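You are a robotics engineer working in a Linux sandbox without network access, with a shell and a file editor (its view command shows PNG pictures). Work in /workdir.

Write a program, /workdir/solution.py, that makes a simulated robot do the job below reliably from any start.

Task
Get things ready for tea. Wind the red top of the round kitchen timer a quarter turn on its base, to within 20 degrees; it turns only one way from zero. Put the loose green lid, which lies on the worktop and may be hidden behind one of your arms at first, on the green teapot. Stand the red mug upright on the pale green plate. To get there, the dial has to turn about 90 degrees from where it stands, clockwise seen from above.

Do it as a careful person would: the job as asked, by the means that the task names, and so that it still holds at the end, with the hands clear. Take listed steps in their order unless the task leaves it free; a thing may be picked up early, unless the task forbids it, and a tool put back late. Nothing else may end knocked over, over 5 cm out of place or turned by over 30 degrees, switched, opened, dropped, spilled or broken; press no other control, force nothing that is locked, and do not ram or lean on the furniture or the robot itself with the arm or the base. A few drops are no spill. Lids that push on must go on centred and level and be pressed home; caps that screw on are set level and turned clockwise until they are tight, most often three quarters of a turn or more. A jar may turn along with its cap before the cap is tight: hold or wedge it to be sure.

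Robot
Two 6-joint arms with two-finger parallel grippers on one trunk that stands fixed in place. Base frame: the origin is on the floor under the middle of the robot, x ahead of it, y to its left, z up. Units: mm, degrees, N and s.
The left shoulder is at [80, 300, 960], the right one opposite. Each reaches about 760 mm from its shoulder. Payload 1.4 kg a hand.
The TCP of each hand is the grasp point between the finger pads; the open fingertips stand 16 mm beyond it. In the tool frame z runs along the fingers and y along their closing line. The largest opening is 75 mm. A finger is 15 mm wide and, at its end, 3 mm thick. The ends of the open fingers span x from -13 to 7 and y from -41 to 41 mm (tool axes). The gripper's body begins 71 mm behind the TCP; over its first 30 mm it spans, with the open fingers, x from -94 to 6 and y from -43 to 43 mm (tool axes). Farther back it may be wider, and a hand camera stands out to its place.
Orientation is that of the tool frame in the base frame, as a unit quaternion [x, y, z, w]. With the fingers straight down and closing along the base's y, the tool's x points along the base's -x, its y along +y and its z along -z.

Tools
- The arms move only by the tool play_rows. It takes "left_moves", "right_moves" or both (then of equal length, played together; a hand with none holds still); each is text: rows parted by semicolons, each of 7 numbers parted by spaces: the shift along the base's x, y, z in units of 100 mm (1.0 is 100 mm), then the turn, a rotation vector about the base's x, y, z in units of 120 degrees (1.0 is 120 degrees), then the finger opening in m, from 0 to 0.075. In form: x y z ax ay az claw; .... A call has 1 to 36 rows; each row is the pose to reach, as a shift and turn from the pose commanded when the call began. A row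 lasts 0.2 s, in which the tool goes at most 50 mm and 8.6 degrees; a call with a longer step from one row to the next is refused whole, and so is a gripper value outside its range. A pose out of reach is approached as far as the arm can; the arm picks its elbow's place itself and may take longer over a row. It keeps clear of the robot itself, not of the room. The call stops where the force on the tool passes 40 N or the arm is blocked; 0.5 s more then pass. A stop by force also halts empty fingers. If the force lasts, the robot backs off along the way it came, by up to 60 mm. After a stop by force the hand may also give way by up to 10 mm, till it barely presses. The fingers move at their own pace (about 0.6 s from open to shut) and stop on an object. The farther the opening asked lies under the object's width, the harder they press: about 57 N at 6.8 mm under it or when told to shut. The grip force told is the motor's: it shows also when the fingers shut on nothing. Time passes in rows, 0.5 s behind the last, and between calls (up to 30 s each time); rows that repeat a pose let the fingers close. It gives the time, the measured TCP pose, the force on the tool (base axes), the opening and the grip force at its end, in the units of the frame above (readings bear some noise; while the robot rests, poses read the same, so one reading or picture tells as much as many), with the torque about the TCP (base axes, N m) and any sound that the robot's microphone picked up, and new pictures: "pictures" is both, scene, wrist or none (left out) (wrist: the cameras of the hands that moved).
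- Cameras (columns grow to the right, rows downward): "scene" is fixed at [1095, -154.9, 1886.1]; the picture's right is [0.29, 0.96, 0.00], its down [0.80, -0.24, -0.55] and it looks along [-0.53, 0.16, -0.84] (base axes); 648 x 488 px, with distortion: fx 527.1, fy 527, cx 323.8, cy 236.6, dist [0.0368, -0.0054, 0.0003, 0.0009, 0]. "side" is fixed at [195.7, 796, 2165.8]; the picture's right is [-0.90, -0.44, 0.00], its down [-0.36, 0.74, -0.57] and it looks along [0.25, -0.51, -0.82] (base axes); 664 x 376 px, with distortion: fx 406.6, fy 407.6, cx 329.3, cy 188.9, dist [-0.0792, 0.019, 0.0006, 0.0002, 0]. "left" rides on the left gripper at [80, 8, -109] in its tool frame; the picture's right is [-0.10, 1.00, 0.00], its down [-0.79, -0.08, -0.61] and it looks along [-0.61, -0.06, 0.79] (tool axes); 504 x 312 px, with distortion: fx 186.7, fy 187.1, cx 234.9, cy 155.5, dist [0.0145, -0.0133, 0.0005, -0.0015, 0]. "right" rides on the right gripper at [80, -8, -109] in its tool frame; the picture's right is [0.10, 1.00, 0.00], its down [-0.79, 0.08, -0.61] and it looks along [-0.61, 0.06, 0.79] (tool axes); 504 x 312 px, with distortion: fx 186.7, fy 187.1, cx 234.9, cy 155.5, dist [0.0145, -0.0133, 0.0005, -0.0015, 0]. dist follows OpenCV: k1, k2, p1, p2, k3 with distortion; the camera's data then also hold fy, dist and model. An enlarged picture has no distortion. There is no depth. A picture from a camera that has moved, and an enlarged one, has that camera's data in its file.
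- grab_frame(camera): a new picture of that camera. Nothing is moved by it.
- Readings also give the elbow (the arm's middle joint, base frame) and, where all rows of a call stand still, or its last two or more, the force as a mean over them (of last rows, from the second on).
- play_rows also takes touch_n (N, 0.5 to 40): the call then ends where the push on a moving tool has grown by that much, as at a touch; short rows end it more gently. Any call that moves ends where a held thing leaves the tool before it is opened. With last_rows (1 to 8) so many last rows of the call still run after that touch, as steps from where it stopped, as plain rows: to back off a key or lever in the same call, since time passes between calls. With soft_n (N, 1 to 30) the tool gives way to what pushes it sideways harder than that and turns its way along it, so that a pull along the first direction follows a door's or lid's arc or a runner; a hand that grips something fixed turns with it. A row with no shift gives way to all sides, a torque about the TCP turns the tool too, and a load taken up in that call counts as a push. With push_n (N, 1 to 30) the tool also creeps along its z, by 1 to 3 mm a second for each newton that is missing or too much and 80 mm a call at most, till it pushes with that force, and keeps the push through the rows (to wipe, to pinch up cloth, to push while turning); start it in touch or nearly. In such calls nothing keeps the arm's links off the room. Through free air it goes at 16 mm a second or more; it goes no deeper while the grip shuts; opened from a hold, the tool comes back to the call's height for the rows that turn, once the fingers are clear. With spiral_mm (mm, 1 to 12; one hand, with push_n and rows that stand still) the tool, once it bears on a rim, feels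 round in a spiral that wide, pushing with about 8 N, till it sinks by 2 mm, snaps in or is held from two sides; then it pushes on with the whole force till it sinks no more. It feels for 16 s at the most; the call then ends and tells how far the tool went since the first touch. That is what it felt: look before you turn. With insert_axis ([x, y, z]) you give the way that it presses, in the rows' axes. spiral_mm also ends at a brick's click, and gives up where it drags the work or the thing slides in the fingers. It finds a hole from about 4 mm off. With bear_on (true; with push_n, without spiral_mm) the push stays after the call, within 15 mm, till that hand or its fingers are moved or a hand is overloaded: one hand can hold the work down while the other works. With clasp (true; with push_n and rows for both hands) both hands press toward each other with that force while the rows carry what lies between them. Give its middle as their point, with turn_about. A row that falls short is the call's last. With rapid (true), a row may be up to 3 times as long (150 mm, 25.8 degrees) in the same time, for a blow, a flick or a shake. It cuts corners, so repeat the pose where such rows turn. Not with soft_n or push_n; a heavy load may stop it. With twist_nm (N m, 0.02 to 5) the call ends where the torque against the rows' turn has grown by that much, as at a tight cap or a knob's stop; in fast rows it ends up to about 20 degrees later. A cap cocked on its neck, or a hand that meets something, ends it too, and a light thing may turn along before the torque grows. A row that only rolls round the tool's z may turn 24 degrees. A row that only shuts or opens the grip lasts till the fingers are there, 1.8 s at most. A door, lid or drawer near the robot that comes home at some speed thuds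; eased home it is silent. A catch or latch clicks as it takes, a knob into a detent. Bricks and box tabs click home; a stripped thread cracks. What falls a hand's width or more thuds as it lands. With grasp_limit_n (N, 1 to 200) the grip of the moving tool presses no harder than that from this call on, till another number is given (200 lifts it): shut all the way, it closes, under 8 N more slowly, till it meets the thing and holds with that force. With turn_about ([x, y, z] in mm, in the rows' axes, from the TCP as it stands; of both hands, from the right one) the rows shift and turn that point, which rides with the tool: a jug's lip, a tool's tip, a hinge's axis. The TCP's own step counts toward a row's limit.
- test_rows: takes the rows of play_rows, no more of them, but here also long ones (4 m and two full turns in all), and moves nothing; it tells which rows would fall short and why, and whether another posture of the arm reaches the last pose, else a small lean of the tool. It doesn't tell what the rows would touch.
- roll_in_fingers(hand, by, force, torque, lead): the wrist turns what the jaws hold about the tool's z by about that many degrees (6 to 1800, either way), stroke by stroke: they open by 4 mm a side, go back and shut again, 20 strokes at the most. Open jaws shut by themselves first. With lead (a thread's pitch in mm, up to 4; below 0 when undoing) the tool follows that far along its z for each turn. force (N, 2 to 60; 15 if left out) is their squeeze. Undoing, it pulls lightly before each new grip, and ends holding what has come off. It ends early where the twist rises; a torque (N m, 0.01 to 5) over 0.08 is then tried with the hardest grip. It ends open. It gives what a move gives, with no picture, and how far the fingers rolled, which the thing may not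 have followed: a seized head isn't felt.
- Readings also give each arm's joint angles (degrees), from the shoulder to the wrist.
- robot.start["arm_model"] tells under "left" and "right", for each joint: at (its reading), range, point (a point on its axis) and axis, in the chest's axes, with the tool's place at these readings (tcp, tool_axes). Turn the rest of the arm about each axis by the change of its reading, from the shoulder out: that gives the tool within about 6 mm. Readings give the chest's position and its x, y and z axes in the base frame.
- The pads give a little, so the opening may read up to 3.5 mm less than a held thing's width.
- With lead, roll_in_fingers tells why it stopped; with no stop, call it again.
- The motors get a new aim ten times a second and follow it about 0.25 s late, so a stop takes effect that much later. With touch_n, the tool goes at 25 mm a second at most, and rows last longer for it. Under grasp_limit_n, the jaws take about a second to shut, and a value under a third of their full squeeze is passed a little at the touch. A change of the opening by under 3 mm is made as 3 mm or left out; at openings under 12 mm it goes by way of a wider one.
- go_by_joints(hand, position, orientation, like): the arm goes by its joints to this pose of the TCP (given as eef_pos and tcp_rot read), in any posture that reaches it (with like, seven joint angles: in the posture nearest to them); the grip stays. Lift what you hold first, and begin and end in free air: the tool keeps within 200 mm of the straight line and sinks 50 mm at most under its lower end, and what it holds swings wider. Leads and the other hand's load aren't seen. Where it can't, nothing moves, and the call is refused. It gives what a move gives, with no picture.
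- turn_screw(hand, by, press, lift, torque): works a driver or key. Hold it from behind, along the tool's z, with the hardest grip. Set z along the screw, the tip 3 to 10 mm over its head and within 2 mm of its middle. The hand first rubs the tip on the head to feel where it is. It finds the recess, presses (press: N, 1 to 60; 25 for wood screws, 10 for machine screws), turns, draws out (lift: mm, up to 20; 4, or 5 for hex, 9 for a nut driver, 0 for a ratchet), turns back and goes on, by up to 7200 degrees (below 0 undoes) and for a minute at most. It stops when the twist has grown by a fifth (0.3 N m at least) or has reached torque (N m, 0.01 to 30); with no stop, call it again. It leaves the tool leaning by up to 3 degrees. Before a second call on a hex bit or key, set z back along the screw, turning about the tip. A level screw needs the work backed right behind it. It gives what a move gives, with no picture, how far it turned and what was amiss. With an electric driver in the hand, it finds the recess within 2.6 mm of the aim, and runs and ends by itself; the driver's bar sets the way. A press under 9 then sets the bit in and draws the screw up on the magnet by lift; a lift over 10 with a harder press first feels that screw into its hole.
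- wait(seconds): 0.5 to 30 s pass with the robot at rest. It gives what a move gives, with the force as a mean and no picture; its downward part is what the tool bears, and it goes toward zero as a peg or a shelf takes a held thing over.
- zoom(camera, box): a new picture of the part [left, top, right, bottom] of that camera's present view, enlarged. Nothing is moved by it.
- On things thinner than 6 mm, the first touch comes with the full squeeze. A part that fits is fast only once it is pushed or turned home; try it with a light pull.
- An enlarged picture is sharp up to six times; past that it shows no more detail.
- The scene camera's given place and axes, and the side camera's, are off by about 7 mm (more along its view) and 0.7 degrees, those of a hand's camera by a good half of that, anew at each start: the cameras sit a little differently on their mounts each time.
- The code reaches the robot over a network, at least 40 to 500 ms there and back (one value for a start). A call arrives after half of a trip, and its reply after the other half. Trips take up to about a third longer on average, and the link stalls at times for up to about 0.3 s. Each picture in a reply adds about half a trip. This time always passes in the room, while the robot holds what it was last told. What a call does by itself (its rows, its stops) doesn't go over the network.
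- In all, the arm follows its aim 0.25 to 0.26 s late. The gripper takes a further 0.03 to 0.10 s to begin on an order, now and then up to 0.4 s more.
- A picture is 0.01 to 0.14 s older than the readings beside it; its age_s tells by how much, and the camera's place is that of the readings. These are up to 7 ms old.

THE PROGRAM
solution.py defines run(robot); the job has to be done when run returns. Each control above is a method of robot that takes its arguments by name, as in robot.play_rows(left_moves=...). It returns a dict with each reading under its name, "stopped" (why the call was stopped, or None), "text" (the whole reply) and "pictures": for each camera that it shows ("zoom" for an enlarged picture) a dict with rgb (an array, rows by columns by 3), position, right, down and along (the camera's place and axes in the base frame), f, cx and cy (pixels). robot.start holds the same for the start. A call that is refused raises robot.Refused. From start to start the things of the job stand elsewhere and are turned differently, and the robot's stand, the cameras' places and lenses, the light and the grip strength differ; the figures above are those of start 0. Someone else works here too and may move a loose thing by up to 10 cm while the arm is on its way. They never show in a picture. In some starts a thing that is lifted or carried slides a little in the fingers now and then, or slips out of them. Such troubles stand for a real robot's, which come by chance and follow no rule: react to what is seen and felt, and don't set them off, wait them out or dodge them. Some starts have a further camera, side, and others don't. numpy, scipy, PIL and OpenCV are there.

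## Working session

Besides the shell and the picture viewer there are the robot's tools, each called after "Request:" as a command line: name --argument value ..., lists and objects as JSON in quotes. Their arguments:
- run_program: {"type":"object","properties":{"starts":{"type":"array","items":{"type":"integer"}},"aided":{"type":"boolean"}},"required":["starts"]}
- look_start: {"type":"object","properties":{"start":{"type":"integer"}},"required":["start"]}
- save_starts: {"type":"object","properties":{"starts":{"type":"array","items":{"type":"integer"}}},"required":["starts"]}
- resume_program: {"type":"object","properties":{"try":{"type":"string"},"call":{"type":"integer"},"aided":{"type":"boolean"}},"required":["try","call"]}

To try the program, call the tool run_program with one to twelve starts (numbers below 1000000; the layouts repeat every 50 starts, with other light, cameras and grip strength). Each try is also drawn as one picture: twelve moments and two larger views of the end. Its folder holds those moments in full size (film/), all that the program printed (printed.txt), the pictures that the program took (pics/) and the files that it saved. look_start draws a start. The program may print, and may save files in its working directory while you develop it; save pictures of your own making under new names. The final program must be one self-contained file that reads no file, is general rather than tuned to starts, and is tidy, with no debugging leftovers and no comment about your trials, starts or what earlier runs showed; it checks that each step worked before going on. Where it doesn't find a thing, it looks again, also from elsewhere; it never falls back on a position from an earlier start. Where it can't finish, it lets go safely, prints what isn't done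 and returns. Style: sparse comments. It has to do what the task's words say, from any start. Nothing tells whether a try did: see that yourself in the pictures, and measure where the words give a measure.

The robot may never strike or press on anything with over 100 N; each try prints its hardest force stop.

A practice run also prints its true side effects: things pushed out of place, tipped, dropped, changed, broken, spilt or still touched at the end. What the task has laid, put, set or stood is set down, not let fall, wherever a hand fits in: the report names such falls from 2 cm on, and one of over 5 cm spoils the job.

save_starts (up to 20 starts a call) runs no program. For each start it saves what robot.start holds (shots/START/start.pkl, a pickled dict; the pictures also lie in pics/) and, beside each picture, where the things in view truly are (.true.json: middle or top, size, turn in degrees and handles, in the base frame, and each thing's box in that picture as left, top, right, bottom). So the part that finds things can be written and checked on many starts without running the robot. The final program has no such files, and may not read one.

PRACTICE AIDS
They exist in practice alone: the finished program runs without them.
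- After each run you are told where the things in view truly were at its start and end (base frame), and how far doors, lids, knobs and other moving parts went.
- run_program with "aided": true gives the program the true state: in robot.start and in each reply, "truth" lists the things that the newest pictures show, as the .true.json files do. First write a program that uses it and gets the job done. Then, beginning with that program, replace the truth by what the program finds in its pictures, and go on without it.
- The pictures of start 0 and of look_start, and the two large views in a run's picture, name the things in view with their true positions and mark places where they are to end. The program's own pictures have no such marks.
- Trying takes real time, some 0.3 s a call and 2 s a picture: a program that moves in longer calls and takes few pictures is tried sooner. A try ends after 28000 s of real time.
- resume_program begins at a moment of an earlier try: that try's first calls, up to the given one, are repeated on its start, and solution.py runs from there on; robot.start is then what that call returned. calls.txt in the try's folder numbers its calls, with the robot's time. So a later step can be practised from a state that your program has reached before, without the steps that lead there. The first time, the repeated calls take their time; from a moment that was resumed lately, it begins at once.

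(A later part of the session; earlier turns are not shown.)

Request:
run_program --starts '[126,184,170,173,165,171,156,174,182,178,181,160]'

```text
start 126: the program ran to its end; ended at 553 s after 302 calls; force stops 0; side effects: none; picture: runs/042_start126/film.png
truly, at the start (base frame, mm): dial middle [607.0, 50.0, 948.0], turned to 0.0 degrees (shut 0.0, open 355.0); teapot lid middle [628.0, -385.0, 920.0], turned -13.0 degrees; teapot middle [596.0, -179.0, 959.0], turned -142.0 degrees; mug middle [558.0, 192.0, 947.0], turned -86.0 degrees; side plate middle [608.0, 430.0, 910.0], turned 137.0 degrees; kitchen timer middle [607.0, 50.0, 917.0], turned 93.0 degrees
truly, at the end (base frame, mm): dial middle [617.0, 49.0, 948.0], turned to 77.8 degrees (shut 0.0, open 355.0); teapot lid middle [594.0, -180.0, 1029.0], turned 7.0 degrees; teapot middle [596.0, -179.0, 959.0], turned -142.0 degrees; mug middle [621.0, 420.0, 954.0], turned -49.0 degrees; side plate middle [608.0, 430.0, 910.0], turned 137.0 degrees; kitchen timer middle [617.0, 49.0, 917.0], turned 81.0 degrees
truly, parts that move: dial turns from 0 (shut) to 355 (open) degrees: 0 at the start, 0 to 91.2 on the way, 77.8 at the end; spray rocker turns from 12 (shut) to 0 (open) degrees: 0 at the start, 0 to 0 on the way, 0 at the end; spray head slides from 0 (shut) to 150 (open) mm: -0 at the start, -0 to -0 on the way, -0 at the end; strainer knob slides from 0 (shut) to 4 (open) mm: 0 at the start, 0 to 0 on the way, 0 at the end; toaster browning dial turns from 0 (shut) to 250 (open) degrees: 100 at the start, 100 to 100 on the way, 100 at the end; toaster cancel button slides from 0 (shut) to 2 (open) mm: -0 at the start, -0 to -0 on the way, -0 at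 the end
recover things keep moving

start 184: the program ran to its end; ended at 205 s after 110 calls; force stops 0; side effects: none; picture: runs/042_start184/film.png
truly, at the start (base frame, mm): dial middle [514.0, 92.0, 948.0], turned to 0.0 degrees (shut 0.0, open 355.0); teapot lid middle [645.0, -390.0, 920.0], turned -90.0 degrees; teapot middle [618.0, -177.0, 959.0], turned 139.0 degrees; mug middle [645.0, 186.0, 947.0], turned 85.0 degrees; side plate middle [609.0, 406.0, 910.0], turned 70.0 degrees; kitchen timer middle [514.0, 92.0, 917.0], turned 65.0 degrees
truly, at the end (base frame, mm): dial middle [514.0, 91.0, 948.0], turned to 85.4 degrees (shut 0.0, open 355.0); teapot lid middle [613.0, -174.0, 1029.0], turned -66.0 degrees; teapot middle [618.0, -177.0, 959.0], turned 139.0 degrees; mug middle [605.0, 424.0, 954.0], turned 112.0 degrees; side plate middle [609.0, 406.0, 910.0], turned 70.0 degrees; kitchen timer middle [514.0, 91.0, 917.0], turned 64.0 degrees
truly, parts that move: dial turns from 0 (shut) to 355 (open) degrees: 0 at the start, 0 to 99.3 on the way, 85.4 at the end; spray rocker turns from 12 (shut) to 0 (open) degrees: 0 at the start, 0 to 0 on the way, 0 at the end; spray head slides from 0 (shut) to 150 (open) mm: -0 at the start, -0 to -0 on the way, -0 at the end; pause button slides from 3 (shut) to 0 (open) mm: -0 at the start, -0 to -0 on the way, -0 at the end; tap spout turns from -29 (shut) to 75 (open) degrees: -29.3 at the start, -29.3 to -29.3 on the way, -29.3 at the end; toaster browning dial turns from 0 (shut) to 250 (open) degrees: 100 at the start, 100 to 100 on the way, 100 at the end

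start 170: the program ran to its end; ended at 393 s after 244 calls; force stops 0; side effects: none; picture: runs/042_start170/film.png
truly, at the start (base frame, mm): dial middle [625.0, 31.0, 948.0], turned to 0.0 degrees (shut 0.0, open 355.0); teapot lid middle [637.0, -375.0, 920.0], turned 175.0 degrees; teapot middle [585.0, -176.0, 959.0], turned -90.0 degrees; mug middle [655.0, 191.0, 947.0], turned 46.0 degrees; side plate middle [614.0, 404.0, 910.0], turned 172.0 degrees; kitchen timer middle [625.0, 31.0, 917.0], turned -107.0 degrees; sponge middle [780.0, -241.0, 914.0]
truly, at the end (base frame, mm): dial middle [624.0, 33.0, 948.0], turned to 96.8 degrees (shut 0.0, open 355.0); teapot lid middle [638.0, -372.0, 920.0], turned 176.0 degrees; teapot middle [585.0, -176.0, 959.0], turned -90.0 degrees; mug middle [615.0, 421.0, 954.0], turned 82.0 degrees; side plate middle [614.0, 404.0, 910.0], turned 172.0 degrees
truly, parts that move: dial turns from 0 (shut) to 355 (open) degrees: 0 at the start, 0 to 98.2 on the way, 96.8 at the end; spray rocker turns from 12 (shut) to 0 (open) degrees: 0 at the start, 0 to 0 on the way, 0 at the end; spray head slides from 0 (shut) to 150 (open) mm: -0 at the start, -0 to -0 on the way, -0 at the end; pause button slides from 3 (shut) to 0 (open) mm: -0 at the start, -0 to -0 on the way, -0 at the end; strainer knob slides from 0 (shut) to 4 (open) mm: 0 at the start, 0 to 0 on the way, 0 at the end; toaster browning dial turns from 0 (shut) to 250 (open) degrees: 100 at the start, 100 to 100 on the way, 100 at the end
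recover the pot isn't where it was
recover the pot isn't where it was
recover the pot isn't where it was
recover the pot isn't where it was
recover the pot isn't where it was
recover the pot isn't where it was
Not done: the lid is not on the teapot: the pot isn't where it was

start 173: the program ran to its end; ended at 255 s after 153 calls; force stops 0; side effects: none; picture: runs/042_start173/film.png
truly, at the start (base frame, mm): dial middle [611.0, 69.0, 948.0], turned to 0.0 degrees (shut 0.0, open 355.0); teapot lid middle [681.0, -329.0, 920.0], turned 87.0 degrees; teapot middle [624.0, -122.0, 959.0], turned -93.0 degrees; mug middle [635.0, 258.0, 947.0], turned -132.0 degrees; side plate middle [593.0, 479.0, 910.0], turned 0.0 degrees; kitchen timer middle [611.0, 69.0, 917.0], turned 31.0 degrees
truly, at the end (base frame, mm): dial middle [610.0, 71.0, 948.0], turned to 81.3 degrees (shut 0.0, open 355.0); teapot lid middle [682.0, -62.0, 1030.0], turned 113.0 degrees; teapot middle [680.0, -59.0, 959.0], turned -92.0 degrees; mug middle [581.0, 469.0, 954.0], turned -131.0 degrees; side plate middle [593.0, 479.0, 910.0], turned 0.0 degrees; kitchen timer middle [610.0, 71.0, 917.0], turned 29.0 degrees
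truly, parts that move: dial turns from 0 (shut) to 355 (open) degrees: 0 at the start, 0 to 100 on the way, 81.3 at the end; spray rocker turns from 12 (shut) to 0 (open) degrees: 0 at the start, 0 to 0 on the way, 0 at the end; spray head slides from 0 (shut) to 150 (open) mm: -0 at the start, -0 to -0 on the way, -0 at the end; pause button slides from 3 (shut) to 0 (open) mm: -0 at the start, -0 to -0 on the way, -0 at the end
recover things keep moving
recover the lid can't be set on its place as it is held
recover the lid can't be set on its place as it is held
recover the lid can't be set on its place as it is held

start 165: the program ran to its end; ended at 250 s after 126 calls; force stops 0; side effects: none; picture: runs/042_start165/film.png
truly, at the start (base frame, mm): dial middle [627.0, 34.0, 948.0], turned to 0.0 degrees (shut 0.0, open 355.0); teapot lid middle [665.0, -399.0, 920.0], turned -70.0 degrees; teapot middle [609.0, -173.0, 959.0], turned 59.0 degrees; mug middle [528.0, 175.0, 947.0], turned 52.0 degrees; side plate middle [579.0, 444.0, 910.0], turned 178.0 degrees; kitchen timer middle [627.0, 34.0, 917.0], turned -57.0 degrees
truly, at the end (base frame, mm): dial middle [627.0, 35.0, 948.0], turned to 85.2 degrees (shut 0.0, open 355.0); teapot lid middle [612.0, -169.0, 1029.0], turned -48.0 degrees; teapot middle [609.0, -173.0, 959.0], turned 59.0 degrees; mug middle [582.0, 460.0, 954.0], turned 76.0 degrees; side plate middle [579.0, 444.0, 910.0], turned 178.0 degrees
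truly, parts that move: dial turns from 0 (shut) to 355 (open) degrees: 0 at the start, 0 to 98.1 on the way, 85.2 at the end; spray rocker turns from 12 (shut) to 0 (open) degrees: 0 at the start, 0 to 0 on the way, 0 at the end; spray head slides from 0 (shut) to 150 (open) mm: -0 at the start, -0 to -0 on the way, -0 at the end; pause button slides from 3 (shut) to 0 (open) mm: -0 at the start, -0 to -0 on the way, -0 at the end; strainer knob slides from 0 (shut) to 4 (open) mm: 0 at the start, 0 to 0 on the way, 0 at the end

start 171: the program ran to its end; ended at 267 s after 159 calls; force stops 0; side effects: none; picture: runs/042_start171/film.png
truly, at the start (base frame, mm): dial middle [600.0, 145.0, 948.0], turned to 0.0 degrees (shut 0.0, open 355.0); teapot lid middle [657.0, -327.0, 920.0], turned -104.0 degrees; teapot middle [620.0, -103.0, 959.0], turned 97.0 degrees; mug middle [601.0, 263.0, 947.0], turned 132.0 degrees; side plate middle [624.0, 476.0, 910.0], turned -106.0 degrees; kitchen timer middle [600.0, 145.0, 917.0], turned 3.0 degrees
truly, at the end (base frame, mm): dial middle [600.0, 146.0, 948.0], turned to 80.1 degrees (shut 0.0, open 355.0); teapot lid middle [618.0, -100.0, 1029.0], turned -81.0 degrees; teapot middle [620.0, -103.0, 959.0], turned 97.0 degrees; mug middle [612.0, 487.0, 954.0], turned 131.0 degrees; side plate middle [624.0, 476.0, 910.0], turned -106.0 degrees; kitchen timer middle [600.0, 146.0, 917.0], turned 0.0 degrees
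truly, parts that move: dial turns from 0 (shut) to 355 (open) degrees: 0 at the start, 0 to 97.1 on the way, 80.1 at the end; spray rocker turns from 12 (shut) to 0 (open) degrees: 0 at the start, 0 to 0 on the way, 0 at the end; spray head slides from 0 (shut) to 150 (open) mm: -0 at the start, -0 to -0 on the way, -0 at the end; pause button slides from 3 (shut) to 0 (open) mm: -0 at the start, -0 to -0 on the way, -0 at the end; strainer knob slides from 0 (shut) to 4 (open) mm: 0 at the start, 0 to 0 on the way, 0 at the end; toaster browning dial turns from 0 (shut) to 250 (open) degrees: 100 at the start, 100 to 100 on the way, 100 at the end

start 156: the program ran to its end; ended at 225 s after 133 calls; force stops 0; side effects: none; picture: runs/042_start156/film.png
truly, at the start (base frame, mm): dial middle [493.0, 153.0, 948.0], turned to 0.0 degrees (shut 0.0, open 355.0); teapot lid middle [645.0, -409.0, 920.0], turned -85.0 degrees; teapot middle [627.0, -169.0, 959.0], turned 74.0 degrees; mug middle [625.0, 160.0, 947.0], turned 20.0 degrees; side plate middle [585.0, 446.0, 910.0], turned -55.0 degrees; kitchen timer middle [493.0, 153.0, 917.0], turned 135.0 degrees
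truly, at the end (base frame, mm): dial middle [493.0, 151.0, 948.0], turned to 82.8 degrees (shut 0.0, open 355.0); teapot lid middle [629.0, -165.0, 1029.0], turned -82.0 degrees; teapot middle [627.0, -169.0, 959.0], turned 73.0 degrees; mug middle [600.0, 458.0, 954.0], turned 48.0 degrees; side plate middle [585.0, 446.0, 910.0], turned -55.0 degrees; kitchen timer middle [493.0, 151.0, 917.0], turned 134.0 degrees
truly, parts that move: dial turns from 0 (shut) to 355 (open) degrees: 0 at the start, 0 to 99.6 on the way, 82.8 at the end; spray rocker turns from 12 (shut) to 0 (open) degrees: 0 at the start, 0 to 0 on the way, 0 at the end; spray head slides from 0 (shut) to 150 (open) mm: -0 at the start, -0 to -0 on the way, -0 at the end; pause button slides from 3 (shut) to 0 (open) mm: -0 at the start, -0 to -0 on the way, -0 at the end; toaster browning dial turns from 0 (shut) to 250 (open) degrees: 100 at the start, 100 to 100 on the way, 100 at the end
recover the lid keeps moving
recover the left arm stopped: stopped in row 4 (left hand): the held thing lef

start 174: the program ran to its end; ended at 220 s after 130 calls; force stops 0; side effects: none; picture: runs/042_start174/film.png
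truly, at the start (base frame, mm): dial middle [646.0, 121.0, 948.0], turned to 0.0 degrees (shut 0.0, open 355.0); teapot lid middle [645.0, -340.0, 920.0], turned -90.0 degrees; teapot middle [590.0, -144.0, 959.0], turned -95.0 degrees; mug middle [526.0, 264.0, 947.0], turned 107.0 degrees; side plate middle [557.0, 547.0, 910.0], turned -1.0 degrees; kitchen timer middle [646.0, 121.0, 917.0], turned 153.0 degrees
truly, at the end (base frame, mm): dial middle [647.0, 120.0, 948.0], turned to 89.7 degrees (shut 0.0, open 355.0); teapot lid middle [593.0, -146.0, 1029.0], turned -70.0 degrees; teapot middle [590.0, -144.0, 959.0], turned -95.0 degrees; mug middle [546.0, 559.0, 954.0], turned 128.0 degrees; side plate middle [557.0, 547.0, 910.0], turned -1.0 degrees
truly, parts that move: dial turns from 0 (shut) to 355 (open) degrees: 0 at the start, 0 to 101.1 on the way, 89.7 at the end; spray rocker turns from 12 (shut) to 0 (open) degrees: 0 at the start, 0 to 0 on the way, 0 at the end; spray head slides from 0 (shut) to 150 (open) mm: -0 at the start, -0 to -0 on the way, -0 at the end; pause button slides from 3 (shut) to 0 (open) mm: -0 at the start, -0 to -0 on the way, -0 at the end; toaster browning dial turns from 0 (shut) to 250 (open) degrees: 100 at the start, 100 to 100 on the way, 100 at the end
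recover the timer is hard to reach

start 182: the program ran to its end; ended at 231 s after 132 calls; force stops 0; side effects: none; picture: runs/042_start182/film.png
truly, at the start (base frame, mm): dial middle [643.0, 46.0, 948.0], turned to 0.0 degrees (shut 0.0, open 355.0); teapot lid middle [664.0, -398.0, 920.0], turned -179.0 degrees; teapot middle [584.0, -171.0, 959.0], turned 126.0 degrees; mug middle [512.0, 199.0, 947.0], turned -179.0 degrees; side plate middle [615.0, 410.0, 910.0], turned -76.0 degrees; kitchen timer middle [643.0, 46.0, 917.0], turned 23.0 degrees
truly, at the end (base frame, mm): dial middle [641.0, 50.0, 948.0], turned to 88.7 degrees (shut 0.0, open 355.0); teapot lid middle [581.0, -168.0, 1029.0], turned -156.0 degrees; teapot middle [584.0, -171.0, 959.0], turned 126.0 degrees; mug middle [599.0, 400.0, 954.0], turned -141.0 degrees; side plate middle [615.0, 410.0, 910.0], turned -76.0 degrees
truly, parts that move: dial turns from 0 (shut) to 355 (open) degrees: 0 at the start, 0 to 100.7 on the way, 88.7 at the end; spray rocker turns from 12 (shut) to 0 (open) degrees: 0 at the start, 0 to 0 on the way, 0 at the end; spray head slides from 0 (shut) to 150 (open) mm: -0 at the start, -0 to -0 on the way, -0 at the end; pause button slides from 3 (shut) to 0 (open) mm: -0 at the start, -0 to -0 on the way, -0 at the end; toaster browning dial turns from 0 (shut) to 250 (open) degrees: 100 at the start, 100 to 100 on the way, 100 at the end

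start 178: the program ran to its end; ended at 185 s after 113 calls; force stops 0; side effects: none; picture: runs/042_start178/film.png
truly, at the start (base frame, mm): dial middle [494.0, 130.0, 948.0], turned to 0.0 degrees (shut 0.0, open 355.0); teapot lid middle [655.0, -372.0, 920.0], turned 107.0 degrees; teapot middle [589.0, -160.0, 959.0], turned 50.0 degrees; mug middle [620.0, 104.0, 947.0], turned 10.0 degrees; side plate middle [624.0, 450.0, 910.0], turned -174.0 degrees; kitchen timer middle [494.0, 130.0, 917.0], turned 52.0 degrees
truly, at the end (base frame, mm): dial middle [494.0, 130.0, 948.0], turned to 88.4 degrees (shut 0.0, open 355.0); teapot lid middle [592.0, -157.0, 1029.0], turned 129.0 degrees; teapot middle [589.0, -160.0, 959.0], turned 50.0 degrees; mug middle [635.0, 459.0, 954.0], turned 40.0 degrees; side plate middle [624.0, 450.0, 910.0], turned -174.0 degrees; kitchen timer middle [494.0, 130.0, 917.0], turned 51.0 degrees
truly, parts that move: dial turns from 0 (shut) to 355 (open) degrees: 0 at the start, 0 to 100.8 on the way, 88.4 at the end; spray rocker turns from 12 (shut) to 0 (open) degrees: 0 at the start, 0 to 0 on the way, 0 at the end; spray head slides from 0 (shut) to 150 (open) mm: -0 at the start, -0 to -0 on the way, -0 at the end; toaster browning dial turns from 0 (shut) to 250 (open) degrees: 100 at the start, 100 to 100 on the way, 100 at the end
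recover things keep moving

start 181: the program ran to its end; ended at 232 s after 114 calls; force stops 0; side effects: none; picture: runs/042_start181/film.png
truly, at the start (base frame, mm): dial middle [564.0, 141.0, 948.0], turned to 0.0 degrees (shut 0.0, open 355.0); teapot lid middle [710.0, -356.0, 920.0], turned 1.0 degrees; teapot middle [639.0, -113.0, 959.0], turned 147.0 degrees; mug middle [673.0, 204.0, 947.0], turned 95.0 degrees; side plate middle [634.0, 525.0, 910.0], turned 144.0 degrees; kitchen timer middle [564.0, 141.0, 917.0], turned -1.0 degrees
truly, at the end (base frame, mm): dial middle [565.0, 139.0, 948.0], turned to 83.7 degrees (shut 0.0, open 355.0); teapot lid middle [634.0, -112.0, 1029.0], turned 25.0 degrees; teapot middle [639.0, -113.0, 959.0], turned 147.0 degrees; mug middle [618.0, 533.0, 954.0], turned 135.0 degrees; side plate middle [634.0, 525.0, 910.0], turned 144.0 degrees; kitchen timer middle [565.0, 139.0, 917.0], turned -3.0 degrees
truly, parts that move: dial turns from 0 (shut) to 355 (open) degrees: 0 at the start, 0 to 99.6 on the way, 83.7 at the end; spray rocker turns from 12 (shut) to 0 (open) degrees: 0 at the start, 0 to 0 on the way, 0 at the end; spray head slides from 0 (shut) to 150 (open) mm: -0 at the start, -0 to -0 on the way, -0 at the end; toaster browning dial turns from 0 (shut) to 250 (open) degrees: 100 at the start, 100 to 100 on the way, 100 at the end

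start 160: the program ran to its end; ended at 380 s after 234 calls; force stops 0; side effects: teapot was pushed out of place; picture: runs/042_start160/film.png
truly, at the start (base frame, mm): dial middle [488.0, 24.0, 948.0], turned to 0.0 degrees (shut 0.0, open 355.0); teapot lid middle [659.0, -387.0, 920.0], turned 69.0 degrees; teapot middle [585.0, -176.0, 959.0], turned -90.0 degrees; mug middle [631.0, 202.0, 947.0], turned 32.0 degrees; side plate middle [586.0, 454.0, 910.0], turned -106.0 degrees; kitchen timer middle [488.0, 24.0, 917.0], turned -66.0 degrees
truly, at the end (base frame, mm): dial middle [488.0, 23.0, 948.0], turned to 98.2 degrees (shut 0.0, open 355.0); teapot lid middle [575.0, -190.0, 1029.0], turned 56.0 degrees; teapot middle [571.0, -188.0, 959.0], turned -44.0 degrees; mug middle [594.0, 470.0, 954.0], turned 67.0 degrees; side plate middle [586.0, 454.0, 910.0], turned -106.0 degrees; kitchen timer middle [488.0, 23.0, 917.0], turned -68.0 degrees
truly, parts that move: dial turns from 0 (shut) to 355 (open) degrees: 0 at the start, 0 to 100.1 on the way, 98.2 at the end; spray rocker turns from 12 (shut) to 0 (open) degrees: 0 at the start, 0 to 0 on the way, 0 at the end; spray head slides from 0 (shut) to 150 (open) mm: -0 at the start, -0 to -0 on the way, -0 at the end; pause button slides from 3 (shut) to 0 (open) mm: -0 at the start, -0 to -0 on the way, -0 at the end; toaster browning dial turns from 0 (shut) to 250 (open) degrees: 100 at the start, 100 to 100 on the way, 100 at the end
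recover the lid keeps moving
recover the right hand has come down on something
recover the right hand has come down on something
recover things keep moving
recover the lid doesn't sit right on the pot
```

```bash
cd /workdir && cat src/c_vision.py
```

```text
class View:
    """A picture with its camera. Gains set its colours right, a shift and a turn the camera's pose."""

    def __init__(self, pic, gains=1.0, shift=0.0, rot=UPRIGHT):
        self.rgb = (np.asarray(pic["rgb"]) * gains).astype(np.float32)
        self.eye = rot @ np.asarray(pic["position"], float) + shift
        self.axes = np.array([pic["right"], pic["down"], pic["along"]], float) @ rot.T
        self.f = np.array([pic["f"], pic.get("fy", pic["f"])], float)
        self.centre = np.array([pic["cx"], pic["cy"]], float)
        self.dist = np.asarray(pic.get("dist", np.zeros(5)), float)
        self.size = np.array(self.rgb.shape[1::-1])
        self.clear = np.ones(self.rgb.shape[:2], np.uint8)
        log = np.log(cv2.GaussianBlur(self.rgb, (0, 0), 0.8) + 12.0)
        self.tones = np.dstack([log[..., 0] - log[..., 1], log[..., 2] - log[..., 1], 0.5 * log.mean(2)])

    def project(self, points):
        d = (points - self.eye) @ self.axes.T
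        depth = np.maximum(d[..., 2], 1.0)
        x, y = np.clip(d[..., 0] / depth, -2, 2), np.clip(d[..., 1] / depth, -2, 2)
        k1, k2, p1, p2, k3 = self.dist
        r2 = x * x + y * y
        k = 1 + r2 * (k1 + r2 * (k2 + r2 * k3))
        xy = [x * k + 2 * p1 * x * y + p2 * (r2 + 2 * x * x), y * k + p1 * (r2 + 2 * y * y) + 2 * p2 * x * y]
        return np.stack(xy, -1) * self.f + self.centre

    def scale(self, point):
        return self.f[0] / max((point - self.eye) @ self.axes[2], 1.0)

    def hide(self, points, margin):
        """Leave out what lies behind these points' hull, and margin mm around it."""
        hull = cv2.convexHull(np.round(self.project(points)).astype(np.int32))
        cv2.fillConvexPoly(self.clear, hull, 0)
        cv2.polylines(self.clear, [hull], True, 0, int(np.clip(2 * margin * self.scale(points.mean(0)), 1, 100)))

    def holds(self, px):
        at = np.clip(px, 0, self.size - 1).astype(int)
        return np.all((px >= 1) & (px <= self.size - 2), -1) & (self.clear[at[..., 1], at[..., 0]] > 0)

    def sample(self, px, image=None):
        image, px = self.tones if image is None else image, px.astype(np.float32)
        return cv2.remap(image, px[..., 0], px[..., 1], cv2.INTER_LINEAR, borderMode=cv2.BORDER_REPLICATE)


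def likeness(tones, colour):
    red, blue, light = tones[..., 0], tones[..., 1], tones[..., 2]
    if colour == "red":
        return ramp(red + 0.8 * blue, 0.08, 0.3)
    if colour == "green":
        return ramp(-red - 0.35 * blue, 0.08, 0.22)
    if colour == "pale":
        return np.minimum(ramp(-red - 0.7 * blue, 0.08, 0.17), ramp(-red, -0.1, 0.0)) * ramp(light, 2.1, 2.3)
    return ramp(-light, -2.35, -2.05)


def beyond(inner, outer, colour):
    """Whether the outer tones lie off the thing: of another colour, or in a dark hollow of a green one."""
    hollow = ramp(inner[..., 2] - outer[..., 2], 0.2, 0.4) if colour == "green" else 0.0
    return np.maximum(1.0 - likeness(outer, colour), hollow)


def edges(view, px, normals, span, colour):
    """Offset and strength of the best edge within span pixels along each normal."""
    step = max(span / 12.0, 0.5)
    reach, width = int(np.ceil(span / step)), max(int(round(max(span / 4.0, 1.5) / step)), 2)
    offsets = np.arange(-reach - 2 * width, reach + 2 * width + 1) * step
    line = view.sample(px[:, None] + normals[:, None] * offsets[:, None])
    total = np.concatenate([np.zeros_like(line[:, :1]), np.cumsum(line, 1)], 1)
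    i = np.arange(2 * reach + 1) + 2 * width
    inner, outer = (total[:, i] - total[:, i - width]) / width, (total[:, i + width + 1] - total[:, i + 1]) / width
    deep = (total[:, i] - total[:, i - 2 * width]) / (2 * width)
    far = (total[:, i + 2 * width + 1] - total[:, i + width + 1]) / width
    gate = (0.25 + 0.75 * likeness(deep, colour)) * (0.4 + 0.6 * beyond(deep, far, colour))
    strength = np.linalg.norm(inner - outer, axis=2) * gate
    score = strength * (1.0 - 0.4 * (offsets[i] / span) ** 2)
    best = score.argmax(1)
    close = offsets[i][best, None] + np.linspace(-1, 1, 9) * max(2.5, 1.5 * step)
    rgb = view.sample(px[:, None] + normals[:, None] * close[..., None], view.rgb)
    slope = np.maximum((np.diff(rgb, axis=1) * (rgb[:, -1:] - rgb[:, :1])).sum(2), 1e-3) ** 2
    return (slope * (close[:, 1:] + close[:, :-1])).sum(1) / (2 * slope.sum(1)), strength[np.arange(len(px)), best]


class Fit:
    def __init__(self, pos, rot, support=0.0):
        self.pos, self.rot, self.support, self.score = pos, rot, support, 0.0

    def worth(self):
        return self.support * (0.3 + self.score)


def fit_outline(view, shape, pos, rot, slack, spans=(6, 4, 3, 2, 1.5, 1.5)):
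    """Move the thing onto its edges. slack: how far x, y, z (mm) and the two tilts (deg) may be off."""
    middle, change = pos + rot @ shape.middle, np.zeros(5)
    prior = np.diag(1.0 / np.square(slack))

    def pose(v):
        tilted = turn([v[3], v[4], 0.0]) @ rot
        return middle + v[:3] - tilted @ shape.middle, tilted

    def place(points, v):
        p, r = pose(v)
        return points @ r.T + p

    for span_mm in spans:
        points, normals = shape.outline(view, *pose(change))
        px = view.project(place(points, change))
        seen = view.holds(px)
        if seen.sum() < 12:
            return Fit(pos, rot)
        scale = view.scale(middle + change[:3])
        span = max(span_mm * scale, 2.5 * shape.blur * scale, 2.5)
        found, strength = edges(view, px[seen], normals[seen], span, shape.colour)
        jac = np.stack([((view.project(place(points, change + 0.1 * e)) - px) * normals).sum(1)[seen] / 0.1
                        for e in np.eye(5)], 1)
        step, noise = np.zeros(5), max(0.5 * span, 1.2 * scale)
        for tolerance in (1.0, 0.6, 0.4, 0.3):
            miss = found - jac @ step
            weight = ramp(strength, 0.02, 0.12) / (1 + (miss / (tolerance * span)) ** 2) ** 2 / noise ** 2
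            info = (jac.T * weight) @ jac + prior
            step = np.linalg.solve(info, jac.T @ (weight * found) - prior @ change)
        change += step
    good = (np.abs(found - jac @ step) < max(shape.blur * scale, 1.2)) & (strength > 0.04)
    return Fit(*pose(change), good.sum() / max(seen.sum(), shape.shown * len(seen)))


def scan(view, shape, places, rot=UPRIGHT):
    """How well the thing's colour ends at its outline, for each of some neighbouring places."""
    here = places.mean(0)
    points, normals = shape.outline(view, here, rot, COARSE)
    out = normals @ view.axes[:2] @ rot
    near, far = max(0.05 * shape.radius, 1.2 / view.scale(here)), max(0.22 * shape.radius, 2.5 / view.scale(here))
    solid = ~shape.in_mouth(rot.T @ (view.eye - here), points - far * out)
    total, count = np.zeros((2, len(places)))
    for width in (near, far) if solid.any() else ():
        inner, outer = (view.project(places[:, None] + (points + s * width * out)[solid] @ rot.T) for s in (-1, 1))
        seen = view.holds(inner) & view.holds(outer)
        inner, outer = view.sample(inner), view.sample(outer)
        total = total + (likeness(inner, shape.colour) * beyond(inner, outer, shape.colour) * seen).sum(1)
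        count = count + seen.sum(1)
    return total / np.maximum(count, 1.6 * shape.shown * solid.sum() + 1e-6)


def likely_places(view, shape, low, high):
    """Up to three places on the worktop between two corners where the thing may stand, with their scores."""
    step, places, scores = max(5.0, shape.radius / 9), [], []
    xs, ys = (np.array_split(np.arange(a, b, step), np.ceil((b - a) / 130)) for a, b in zip(low, high))
    for x, y in itertools.product(xs, ys):
        tile = np.stack(np.meshgrid(x, y, [WORKTOP]), -1).reshape(-1, 3)
        tile = tile[view.holds(view.project(tile + shape.middle))]
        if len(tile):
            places.append(tile)
            scores.append(scan(view, shape, tile))
    if not places:
        return []
    places, scores, peaks = np.vstack(places), np.concatenate(scores), []
    while len(peaks) < 3 and scores.max() > 0.2:
        peaks.append((places[scores.argmax()], scores.max()))
        scores = np.where(flat(places - peaks[-1][0]) < shape.radius, 0.0, scores)
    return peaks


def places_round(view, pos, aside, up, deep):
    """A grid of places about pos: across the view, up and down, and along the view."""
    ahead, step = unit((pos - view.eye) * [1, 1, 0]), 3.0 if aside < 60 else 5.0
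    ranges = [np.arange(-int(r / s), int(r / s) + 1) * s for r, s in ((aside, step), (up, step), (deep, 2 * step))]
    return pos + np.stack(np.meshgrid(*ranges), -1).reshape(-1, 3) @ np.array([np.cross(UP, ahead), UP, ahead])


def locate(view, shape, pos, rot, window, tilt):
    """The best fit within a window (aside, up, deep, mm) about pos, tilted by some tilt degrees at most.

    A fit close to the expected pose is preferred.
    """
    best = fit_outline(view, shape, pos, rot, [4, 4, 4, tilt / 2, tilt / 2], (3.5, 2.5, 2, 1.5, 1.5))
    best.score = scan(view, shape, best.pos[None], best.rot)[0]
    if best.support > 0.85:
        return best
    places = places_round(view, pos, *window)
    score, to_beat = scan(view, shape, places, rot), 1.2 * best.worth()
    for _ in range(4):
        k = score.argmax()
        if score[k] < 0.12 or best.support > 0.85:
            break
        fit = fit_outline(view, shape, places[k], rot, [15, 15, 15, tilt, tilt],
                          np.r_[0.16 * shape.radius, 0.12 * shape.radius, 0.08 * shape.radius, 3, 2, 1.5, 1.5])
        fit.score = scan(view, shape, fit.pos[None], fit.rot)[0]
        if fit.worth() > to_beat:
            best, to_beat = fit, fit.worth()
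        score = np.where(np.linalg.norm(places - places[k], axis=1) < 16, 0.0, score)
    return best


def locate_cocked(view, shape, pos):
    """The best fit of a thing that lies on its seat, level or not."""
    turns = [UPRIGHT] + [turn(lean * heading(a + 4 * lean)) for lean in (8, 16) for a in range(0, 360, 72)]
    poses = [(pos + shape.middle - rot @ shape.middle + 0.2 * tilt_of(rot) * UP, rot) for rot in turns]
    return max((locate(view, shape, *pose, (15, 9, 18), 5.0) for pose in poses), key=Fit.worth)


def read_handle(view, shape, fit):
    """For every fifth degree of bearing, how much the picture speaks for the handle pointing there."""
    line = shape.handle[:, :1] * heading(np.arange(0.0, 360, 5))[:, None] + shape.handle[:, 1:] * UP
    px = view.project(line @ fit.rot.T + fit.pos)
    body = cv2.convexHull(view.project(shape.points @ fit.rot.T + fit.pos).astype(np.float32))
    off = np.array([[cv2.pointPolygonTest(body, tuple(u), True) for u in row] for row in px]) < -2 * view.scale(fit.pos)
    return ((likeness(view.sample(px), shape.colour) - 0.4) * (off & view.holds(px))).mean(1)


def covered(view, pot):
    """Whether the teapot's mouth is as light as its shoulder, and so no longer a dark hollow."""
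    mouth, shoulder = (view.sample(view.project(ring(r, z) + pot)[None])[0, :, 2] for r, z in ((20, 117), (55, 108)))
    return np.median(mouth) > np.median(shoulder) - 0.17


def unroll(view, fit, heights):
    """The timer's side at these heights and every degree of bearing, and how well each degree shows."""
    out = heading(np.arange(360.0))
    points = (31.0 * out + heights[:, None, None] * UP) @ fit.rot.T + fit.pos
    px = view.project(points)
    facing = (unit((view.eye - points[0]) * [1, 1, 0]) * out).sum(1)
    return view.sample(px), ramp(facing, 0.25, 0.6) * view.holds(px).all(0)


def printed_scale():
    """The numbers and long ticks on the dial, by height and degree. The 30 is lost in the label's seam."""
    scale = np.zeros((20, 360), np.float32)
    scale[15:, ::30] = 0.7
    for minutes in (0, 10, 20, 40, 50):
        ink = cv2.putText(np.zeros((100, 200), np.uint8), str(minutes), (10, 80), cv2.FONT_HERSHEY_SIMPLEX, 2.5, 255, 7)
        x, y, w, h = cv2.boundingRect(ink)
        half = 4 * len(str(minutes))
        number = cv2.resize(ink[y:y + h, x:x + w], (2 * half - 1, 12), interpolation=cv2.INTER_AREA)
        scale[2:14, 6 * minutes + np.arange(1 - half, half)] = number / 255
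    return scale


def read_dial(view, fit):
    """For each bearing, how well the picture agrees with the dial's zero pointing there."""
    def smooth(band):
        return cv2.GaussianBlur(np.tile(band, 3), (0, 0), 1.0)[:, 360:720]

    tones, shows = unroll(view, fit, 50.2 - 0.5 * np.arange(20))
    light = tones[..., 2]
    paper = cv2.dilate(np.percentile(light, 80, axis=0)[None].astype(np.float32), np.ones((1, 7)))
    paper = cv2.medianBlur(np.tile(paper, 3), 5)
    ink = smooth(np.maximum(paper[:, 360:720] - light, 0.0))[2:]
    ink -= (ink * shows).sum(1, keepdims=True) / (shows.sum() + 1e-6)
    scale = smooth(printed_scale())[2:]
    scales = np.stack([np.roll(scale, k, 1) for k in range(360)])
    scales -= (scales * shows).sum(2, keepdims=True) / (shows.sum() + 1e-6)
    spread = np.sqrt((scales ** 2 * shows).sum((1, 2)) * (ink ** 2 * shows).sum())
    return (scales * ink * shows).sum((1, 2)) / (spread + 1e-6)


def read_mark(view, fit):
    """For each bearing, how much a thin red line stands out on the base."""
    tones, shows = unroll(view, fit, np.linspace(24.0, 30.0, 7))
    red = np.median(tones[..., 0] + 0.5 * tones[..., 1], axis=0)
    beside = np.maximum(np.roll(red, 6), np.roll(red, -6))
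    return (red - beside) * (shows > 0.3)


class Camera:
    """Its brightness and colour cast are evened out by the mean colour of its first picture."""
    usual = np.array([112.0, 103.0, 88.0])

    def __init__(self, robot, name):
        self.robot, self.name, self.first = robot, name, robot.start["pictures"][name]
        self.gains = self.usual / np.mean(self.first["rgb"], (0, 1))

    def view(self, pic):
        return View(pic, self.gains)

    def whole(self):
        return self.view(self.robot.grab_frame(camera=self.name)["pictures"][self.name])

    def close_up(self, points, margin):
        """An enlarged view of these points and margin mm around them."""
        lens = self.view(self.first)
        px, margin = lens.project(points), margin * lens.scale(points.mean(0))
        low = np.clip(px.min(0) - margin, 0, lens.size - 40)
        high = np.clip(px.max(0) + margin, low + 40, lens.size)
        return self.view(self.robot.zoom(camera=self.name, box=[int(v) for v in (*low, *high)])["pictures"]["zoom"])


class HandCamera(Camera):
    """Its views are placed by the hand's true pose, and leave out the fingers."""
    usual = np.array([94.0, 85.0, 72.0])

    def __init__(self, arm):
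        super().__init__(arm.robot, arm.side)
        self.arm, self.first_reading, self.mount = arm, arm.reading, np.zeros(3)

    def view(self, pic, fingers=False):
        read_pos, read_rot = self.first_reading if pic is self.first else self.arm.reading
        pos, rot = self.arm.pose()
        view = View(pic, self.gains, pos + rot @ (self.mount - read_rot.T @ read_pos), rot @ read_rot.T)
        finger = np.vstack([Fingers.edge, [(5, 65, -57), (-90, 37.5, -68)]]) + [0, (self.arm.width - OPEN) / 2, 0]
        for side in () if fingers else (1, -1):
            view.hide(finger * [1, side, 1] @ rot.T + pos, 2.5)
        return view

    def lens(self):
        """The camera's place and axes in the tool frame."""
        view, (pos, rot) = self.view(self.first), self.arm.pose()
        return (view.eye - pos) @ rot, view.axes @ rot

    def calibrate(self):
        """Find from the open fingers how the camera sits on its mount."""
        pic = self.robot.zoom(camera=self.name, box=[150, 110, 325, 215])["pictures"]["zoom"]
        pos, rot = self.arm.pose()
        fit = locate(self.view(pic, fingers=True), Fingers(), pos, rot, (9, 9, 12), 0.01)
        if fit.support > 0.75:
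            self.mount += (pos - fit.pos) @ rot
```

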